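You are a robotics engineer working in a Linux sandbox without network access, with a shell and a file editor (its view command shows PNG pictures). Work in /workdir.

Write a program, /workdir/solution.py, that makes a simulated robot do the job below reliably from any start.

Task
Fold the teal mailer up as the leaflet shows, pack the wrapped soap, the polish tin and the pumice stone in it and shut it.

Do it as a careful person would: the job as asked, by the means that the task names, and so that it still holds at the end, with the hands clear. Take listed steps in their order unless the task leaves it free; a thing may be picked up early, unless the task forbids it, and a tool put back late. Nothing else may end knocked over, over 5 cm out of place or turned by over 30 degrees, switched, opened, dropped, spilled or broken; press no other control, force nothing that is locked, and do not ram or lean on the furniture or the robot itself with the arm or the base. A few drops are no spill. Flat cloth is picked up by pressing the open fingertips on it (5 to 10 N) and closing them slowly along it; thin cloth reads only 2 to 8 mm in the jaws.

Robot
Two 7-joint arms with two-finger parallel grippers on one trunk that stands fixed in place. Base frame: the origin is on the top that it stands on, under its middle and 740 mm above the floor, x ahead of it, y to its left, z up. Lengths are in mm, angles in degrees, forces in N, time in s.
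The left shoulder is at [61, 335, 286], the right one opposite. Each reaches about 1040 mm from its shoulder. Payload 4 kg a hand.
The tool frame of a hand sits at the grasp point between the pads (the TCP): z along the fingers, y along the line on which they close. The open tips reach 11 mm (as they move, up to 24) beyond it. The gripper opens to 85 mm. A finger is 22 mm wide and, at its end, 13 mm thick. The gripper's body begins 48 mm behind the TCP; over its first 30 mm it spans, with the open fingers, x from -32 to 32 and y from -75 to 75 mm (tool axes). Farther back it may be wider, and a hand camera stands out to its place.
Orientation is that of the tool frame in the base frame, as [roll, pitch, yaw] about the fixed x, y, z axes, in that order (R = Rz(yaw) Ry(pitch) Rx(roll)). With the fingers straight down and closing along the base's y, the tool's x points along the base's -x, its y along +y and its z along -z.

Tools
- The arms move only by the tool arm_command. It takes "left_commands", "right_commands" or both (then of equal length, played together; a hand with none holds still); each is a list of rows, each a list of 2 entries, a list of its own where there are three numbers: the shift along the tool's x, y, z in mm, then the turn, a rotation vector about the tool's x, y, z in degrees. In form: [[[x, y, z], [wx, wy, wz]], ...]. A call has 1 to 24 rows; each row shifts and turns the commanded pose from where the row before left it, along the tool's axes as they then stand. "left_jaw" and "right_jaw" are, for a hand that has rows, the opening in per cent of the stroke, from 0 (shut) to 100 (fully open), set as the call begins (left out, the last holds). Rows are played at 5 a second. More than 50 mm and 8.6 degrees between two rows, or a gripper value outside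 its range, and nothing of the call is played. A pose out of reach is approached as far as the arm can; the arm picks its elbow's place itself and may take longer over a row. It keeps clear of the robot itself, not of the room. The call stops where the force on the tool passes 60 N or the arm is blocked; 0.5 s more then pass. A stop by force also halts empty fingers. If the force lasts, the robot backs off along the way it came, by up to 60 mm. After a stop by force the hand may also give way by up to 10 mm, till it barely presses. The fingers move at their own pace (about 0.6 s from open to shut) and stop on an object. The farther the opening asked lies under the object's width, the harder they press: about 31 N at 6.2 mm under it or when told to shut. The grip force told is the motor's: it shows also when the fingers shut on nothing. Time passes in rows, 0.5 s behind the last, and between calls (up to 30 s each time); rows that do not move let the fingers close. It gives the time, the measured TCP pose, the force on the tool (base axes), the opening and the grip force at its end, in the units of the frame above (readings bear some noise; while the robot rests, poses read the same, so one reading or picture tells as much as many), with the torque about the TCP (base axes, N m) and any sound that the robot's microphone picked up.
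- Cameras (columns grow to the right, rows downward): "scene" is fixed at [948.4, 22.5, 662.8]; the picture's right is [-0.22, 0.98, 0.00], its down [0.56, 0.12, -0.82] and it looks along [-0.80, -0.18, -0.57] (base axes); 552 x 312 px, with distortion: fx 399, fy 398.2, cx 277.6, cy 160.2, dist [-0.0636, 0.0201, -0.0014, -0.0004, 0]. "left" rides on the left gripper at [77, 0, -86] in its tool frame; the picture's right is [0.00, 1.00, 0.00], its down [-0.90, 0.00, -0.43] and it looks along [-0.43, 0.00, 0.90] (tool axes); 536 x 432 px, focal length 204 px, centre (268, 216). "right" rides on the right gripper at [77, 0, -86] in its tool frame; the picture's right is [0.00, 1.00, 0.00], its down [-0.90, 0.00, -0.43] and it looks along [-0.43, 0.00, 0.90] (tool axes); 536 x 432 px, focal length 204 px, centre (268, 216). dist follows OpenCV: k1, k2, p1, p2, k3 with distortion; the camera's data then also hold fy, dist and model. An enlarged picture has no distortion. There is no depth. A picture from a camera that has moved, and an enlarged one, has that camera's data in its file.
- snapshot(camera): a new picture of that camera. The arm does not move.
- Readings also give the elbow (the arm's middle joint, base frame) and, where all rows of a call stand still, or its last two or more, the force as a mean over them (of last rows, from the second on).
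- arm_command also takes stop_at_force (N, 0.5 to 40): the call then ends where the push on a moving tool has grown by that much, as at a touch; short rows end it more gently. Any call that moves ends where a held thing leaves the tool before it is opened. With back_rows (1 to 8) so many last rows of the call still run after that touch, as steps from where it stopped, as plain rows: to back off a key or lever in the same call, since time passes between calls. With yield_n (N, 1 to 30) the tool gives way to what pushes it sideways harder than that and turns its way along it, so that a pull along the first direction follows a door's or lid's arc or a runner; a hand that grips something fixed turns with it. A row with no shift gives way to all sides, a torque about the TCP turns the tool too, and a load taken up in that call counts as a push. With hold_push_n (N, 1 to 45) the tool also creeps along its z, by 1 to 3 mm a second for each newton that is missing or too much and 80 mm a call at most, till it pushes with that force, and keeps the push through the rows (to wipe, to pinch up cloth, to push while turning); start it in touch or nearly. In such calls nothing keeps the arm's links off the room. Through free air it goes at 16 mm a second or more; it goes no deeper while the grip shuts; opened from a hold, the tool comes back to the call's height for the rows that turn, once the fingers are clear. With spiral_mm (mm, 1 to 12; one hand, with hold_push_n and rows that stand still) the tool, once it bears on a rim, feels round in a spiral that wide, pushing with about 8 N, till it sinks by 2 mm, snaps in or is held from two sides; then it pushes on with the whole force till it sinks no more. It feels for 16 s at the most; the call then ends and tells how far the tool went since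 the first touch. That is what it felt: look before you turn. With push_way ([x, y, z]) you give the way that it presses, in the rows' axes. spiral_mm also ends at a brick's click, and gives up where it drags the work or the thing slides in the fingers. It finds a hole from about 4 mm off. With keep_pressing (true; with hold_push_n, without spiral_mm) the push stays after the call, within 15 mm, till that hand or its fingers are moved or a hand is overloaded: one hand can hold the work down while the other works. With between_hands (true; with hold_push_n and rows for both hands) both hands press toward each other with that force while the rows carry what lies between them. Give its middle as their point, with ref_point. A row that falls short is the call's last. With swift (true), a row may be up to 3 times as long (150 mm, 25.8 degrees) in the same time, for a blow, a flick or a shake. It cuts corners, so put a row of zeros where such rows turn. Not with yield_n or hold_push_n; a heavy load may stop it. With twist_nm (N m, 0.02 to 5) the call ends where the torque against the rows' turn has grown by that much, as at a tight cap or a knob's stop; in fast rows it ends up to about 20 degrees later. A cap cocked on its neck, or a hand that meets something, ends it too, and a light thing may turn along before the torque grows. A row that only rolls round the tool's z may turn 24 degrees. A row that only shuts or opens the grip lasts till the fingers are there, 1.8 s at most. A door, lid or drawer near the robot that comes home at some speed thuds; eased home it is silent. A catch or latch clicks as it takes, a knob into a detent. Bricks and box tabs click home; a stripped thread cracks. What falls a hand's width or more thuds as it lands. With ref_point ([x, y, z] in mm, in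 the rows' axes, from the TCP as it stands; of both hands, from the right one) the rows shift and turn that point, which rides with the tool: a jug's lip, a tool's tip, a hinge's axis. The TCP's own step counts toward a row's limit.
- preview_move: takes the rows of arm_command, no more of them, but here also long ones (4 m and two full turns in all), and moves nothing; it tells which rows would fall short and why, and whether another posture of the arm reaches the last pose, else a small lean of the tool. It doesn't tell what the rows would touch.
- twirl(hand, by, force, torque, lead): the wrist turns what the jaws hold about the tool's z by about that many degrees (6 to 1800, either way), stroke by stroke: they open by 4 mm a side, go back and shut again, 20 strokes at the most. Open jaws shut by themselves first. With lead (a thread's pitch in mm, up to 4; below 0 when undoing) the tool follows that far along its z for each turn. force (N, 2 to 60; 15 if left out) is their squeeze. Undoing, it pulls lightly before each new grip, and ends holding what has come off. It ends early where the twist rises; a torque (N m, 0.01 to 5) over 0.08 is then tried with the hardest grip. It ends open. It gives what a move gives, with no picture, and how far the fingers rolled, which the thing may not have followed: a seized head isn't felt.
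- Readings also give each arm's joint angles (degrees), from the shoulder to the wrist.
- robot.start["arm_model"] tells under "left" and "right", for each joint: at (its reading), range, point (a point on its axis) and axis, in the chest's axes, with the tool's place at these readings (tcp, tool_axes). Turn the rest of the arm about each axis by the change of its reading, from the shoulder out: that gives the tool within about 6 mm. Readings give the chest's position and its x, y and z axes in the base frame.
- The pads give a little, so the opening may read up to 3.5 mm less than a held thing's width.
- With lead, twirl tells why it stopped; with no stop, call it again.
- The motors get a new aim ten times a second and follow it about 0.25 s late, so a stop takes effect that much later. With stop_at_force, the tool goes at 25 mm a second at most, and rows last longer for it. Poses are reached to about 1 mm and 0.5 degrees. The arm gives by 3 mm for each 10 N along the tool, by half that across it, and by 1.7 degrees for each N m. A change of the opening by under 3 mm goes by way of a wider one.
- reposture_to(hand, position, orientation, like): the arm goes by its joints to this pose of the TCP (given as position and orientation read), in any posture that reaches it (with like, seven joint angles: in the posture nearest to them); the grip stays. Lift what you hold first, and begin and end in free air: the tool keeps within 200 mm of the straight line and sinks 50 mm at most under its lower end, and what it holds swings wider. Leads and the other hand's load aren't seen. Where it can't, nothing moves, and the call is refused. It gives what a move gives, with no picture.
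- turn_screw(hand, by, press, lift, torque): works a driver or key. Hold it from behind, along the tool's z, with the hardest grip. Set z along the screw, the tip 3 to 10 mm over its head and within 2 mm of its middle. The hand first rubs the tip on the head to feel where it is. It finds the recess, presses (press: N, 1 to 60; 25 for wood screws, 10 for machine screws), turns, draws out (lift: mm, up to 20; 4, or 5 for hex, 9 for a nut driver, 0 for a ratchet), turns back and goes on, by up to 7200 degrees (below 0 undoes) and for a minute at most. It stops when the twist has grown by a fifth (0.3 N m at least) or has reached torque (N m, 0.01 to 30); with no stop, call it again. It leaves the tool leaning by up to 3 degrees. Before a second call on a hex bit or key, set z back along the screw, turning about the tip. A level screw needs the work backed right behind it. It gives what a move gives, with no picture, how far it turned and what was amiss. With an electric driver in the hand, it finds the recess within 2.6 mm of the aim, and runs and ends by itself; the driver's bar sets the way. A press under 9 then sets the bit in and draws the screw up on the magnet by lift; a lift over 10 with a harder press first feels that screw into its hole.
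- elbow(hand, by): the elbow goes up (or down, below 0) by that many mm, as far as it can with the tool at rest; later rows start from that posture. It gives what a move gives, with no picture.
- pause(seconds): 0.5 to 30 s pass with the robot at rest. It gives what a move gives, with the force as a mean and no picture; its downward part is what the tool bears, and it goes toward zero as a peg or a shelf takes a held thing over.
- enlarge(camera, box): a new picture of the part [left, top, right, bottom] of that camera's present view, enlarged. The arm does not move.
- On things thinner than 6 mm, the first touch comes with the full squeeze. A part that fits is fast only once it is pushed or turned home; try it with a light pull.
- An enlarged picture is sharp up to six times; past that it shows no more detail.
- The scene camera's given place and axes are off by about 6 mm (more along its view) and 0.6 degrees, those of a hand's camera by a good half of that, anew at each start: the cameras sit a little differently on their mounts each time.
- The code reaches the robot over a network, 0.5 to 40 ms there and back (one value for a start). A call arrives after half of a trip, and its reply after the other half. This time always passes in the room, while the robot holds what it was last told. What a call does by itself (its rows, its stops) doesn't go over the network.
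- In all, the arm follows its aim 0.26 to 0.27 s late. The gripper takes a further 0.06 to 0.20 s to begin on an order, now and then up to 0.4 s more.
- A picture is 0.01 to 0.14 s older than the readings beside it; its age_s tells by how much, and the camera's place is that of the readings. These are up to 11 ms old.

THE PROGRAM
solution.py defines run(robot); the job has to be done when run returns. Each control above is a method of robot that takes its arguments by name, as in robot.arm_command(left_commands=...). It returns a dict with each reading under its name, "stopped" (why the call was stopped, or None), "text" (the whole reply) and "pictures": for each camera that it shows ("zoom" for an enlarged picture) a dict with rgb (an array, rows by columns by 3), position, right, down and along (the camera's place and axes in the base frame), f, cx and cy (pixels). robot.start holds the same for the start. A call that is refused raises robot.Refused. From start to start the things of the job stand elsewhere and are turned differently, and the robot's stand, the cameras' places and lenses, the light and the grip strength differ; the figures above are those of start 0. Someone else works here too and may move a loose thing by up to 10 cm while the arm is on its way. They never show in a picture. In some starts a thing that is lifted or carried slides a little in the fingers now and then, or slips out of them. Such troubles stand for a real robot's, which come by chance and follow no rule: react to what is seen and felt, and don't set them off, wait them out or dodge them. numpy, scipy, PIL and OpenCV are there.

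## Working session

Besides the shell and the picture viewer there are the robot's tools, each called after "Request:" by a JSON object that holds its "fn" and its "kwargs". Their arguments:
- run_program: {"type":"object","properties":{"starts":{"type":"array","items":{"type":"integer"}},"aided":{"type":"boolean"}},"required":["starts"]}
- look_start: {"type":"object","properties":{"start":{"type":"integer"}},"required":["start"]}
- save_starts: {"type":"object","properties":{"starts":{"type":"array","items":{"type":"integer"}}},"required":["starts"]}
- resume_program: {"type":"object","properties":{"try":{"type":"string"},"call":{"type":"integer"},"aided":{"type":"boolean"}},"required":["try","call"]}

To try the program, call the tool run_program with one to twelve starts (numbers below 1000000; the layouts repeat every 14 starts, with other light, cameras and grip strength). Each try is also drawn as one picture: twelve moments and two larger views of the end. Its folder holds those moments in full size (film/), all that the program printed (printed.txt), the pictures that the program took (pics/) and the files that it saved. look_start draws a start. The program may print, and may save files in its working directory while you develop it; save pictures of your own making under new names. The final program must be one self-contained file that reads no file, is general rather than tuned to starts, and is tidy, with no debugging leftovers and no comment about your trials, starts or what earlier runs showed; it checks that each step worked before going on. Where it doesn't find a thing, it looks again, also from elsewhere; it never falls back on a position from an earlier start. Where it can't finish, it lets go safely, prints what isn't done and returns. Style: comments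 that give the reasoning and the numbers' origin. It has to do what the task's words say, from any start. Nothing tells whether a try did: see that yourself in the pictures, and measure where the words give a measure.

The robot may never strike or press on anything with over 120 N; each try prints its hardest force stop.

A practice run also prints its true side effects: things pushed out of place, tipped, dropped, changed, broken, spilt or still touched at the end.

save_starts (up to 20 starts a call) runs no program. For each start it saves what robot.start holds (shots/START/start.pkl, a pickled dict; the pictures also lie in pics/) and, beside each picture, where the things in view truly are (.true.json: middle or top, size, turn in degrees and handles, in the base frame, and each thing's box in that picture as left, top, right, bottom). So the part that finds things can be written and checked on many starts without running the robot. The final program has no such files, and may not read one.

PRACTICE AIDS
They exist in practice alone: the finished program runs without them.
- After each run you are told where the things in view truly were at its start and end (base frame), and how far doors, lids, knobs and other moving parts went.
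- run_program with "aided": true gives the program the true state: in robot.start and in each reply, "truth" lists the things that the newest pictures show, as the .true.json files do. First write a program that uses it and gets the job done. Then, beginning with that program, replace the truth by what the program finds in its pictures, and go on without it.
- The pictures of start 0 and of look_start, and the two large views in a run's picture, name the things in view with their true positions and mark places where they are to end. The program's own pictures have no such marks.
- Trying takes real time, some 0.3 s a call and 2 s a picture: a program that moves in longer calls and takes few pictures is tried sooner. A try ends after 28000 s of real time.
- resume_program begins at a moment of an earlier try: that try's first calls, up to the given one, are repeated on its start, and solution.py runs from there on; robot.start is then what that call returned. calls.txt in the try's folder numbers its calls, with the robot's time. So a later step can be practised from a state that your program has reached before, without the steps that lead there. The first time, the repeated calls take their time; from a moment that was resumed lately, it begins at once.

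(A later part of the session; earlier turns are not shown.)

View /tmp/ends.png

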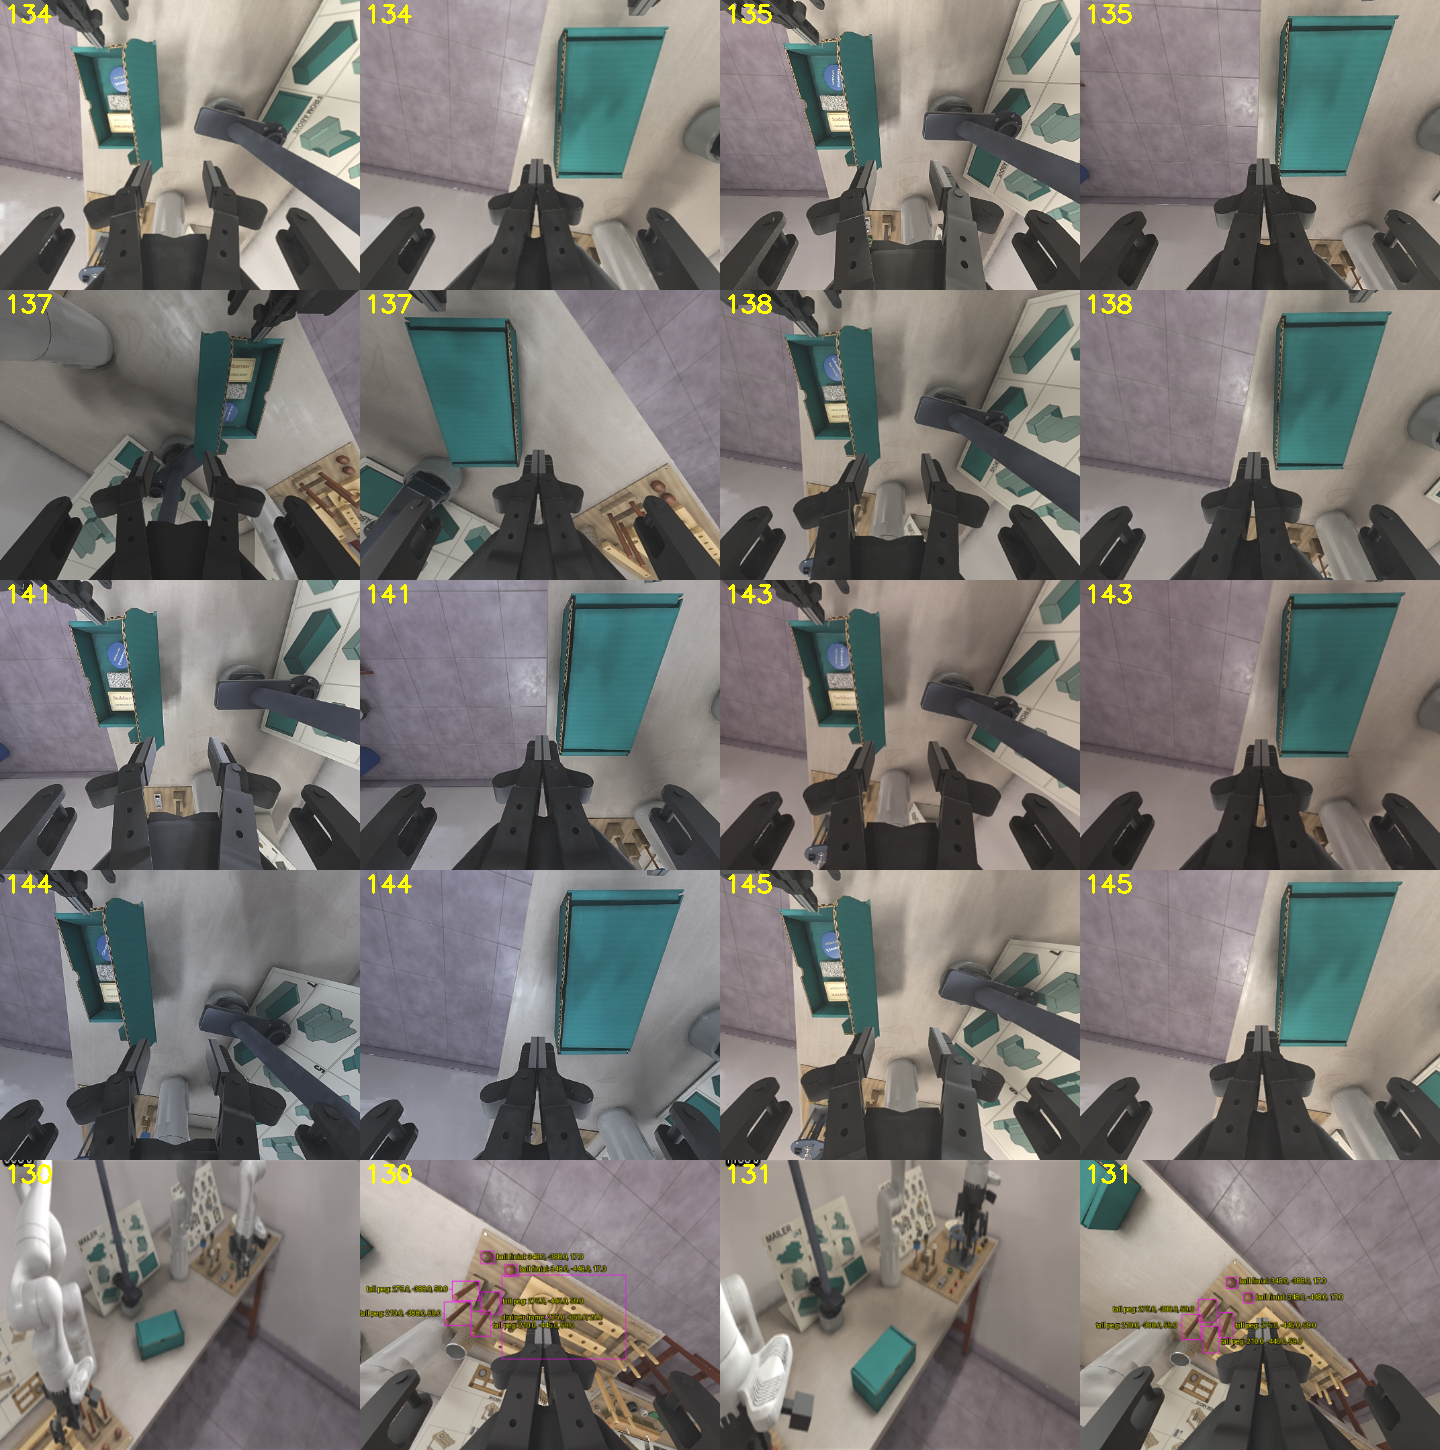

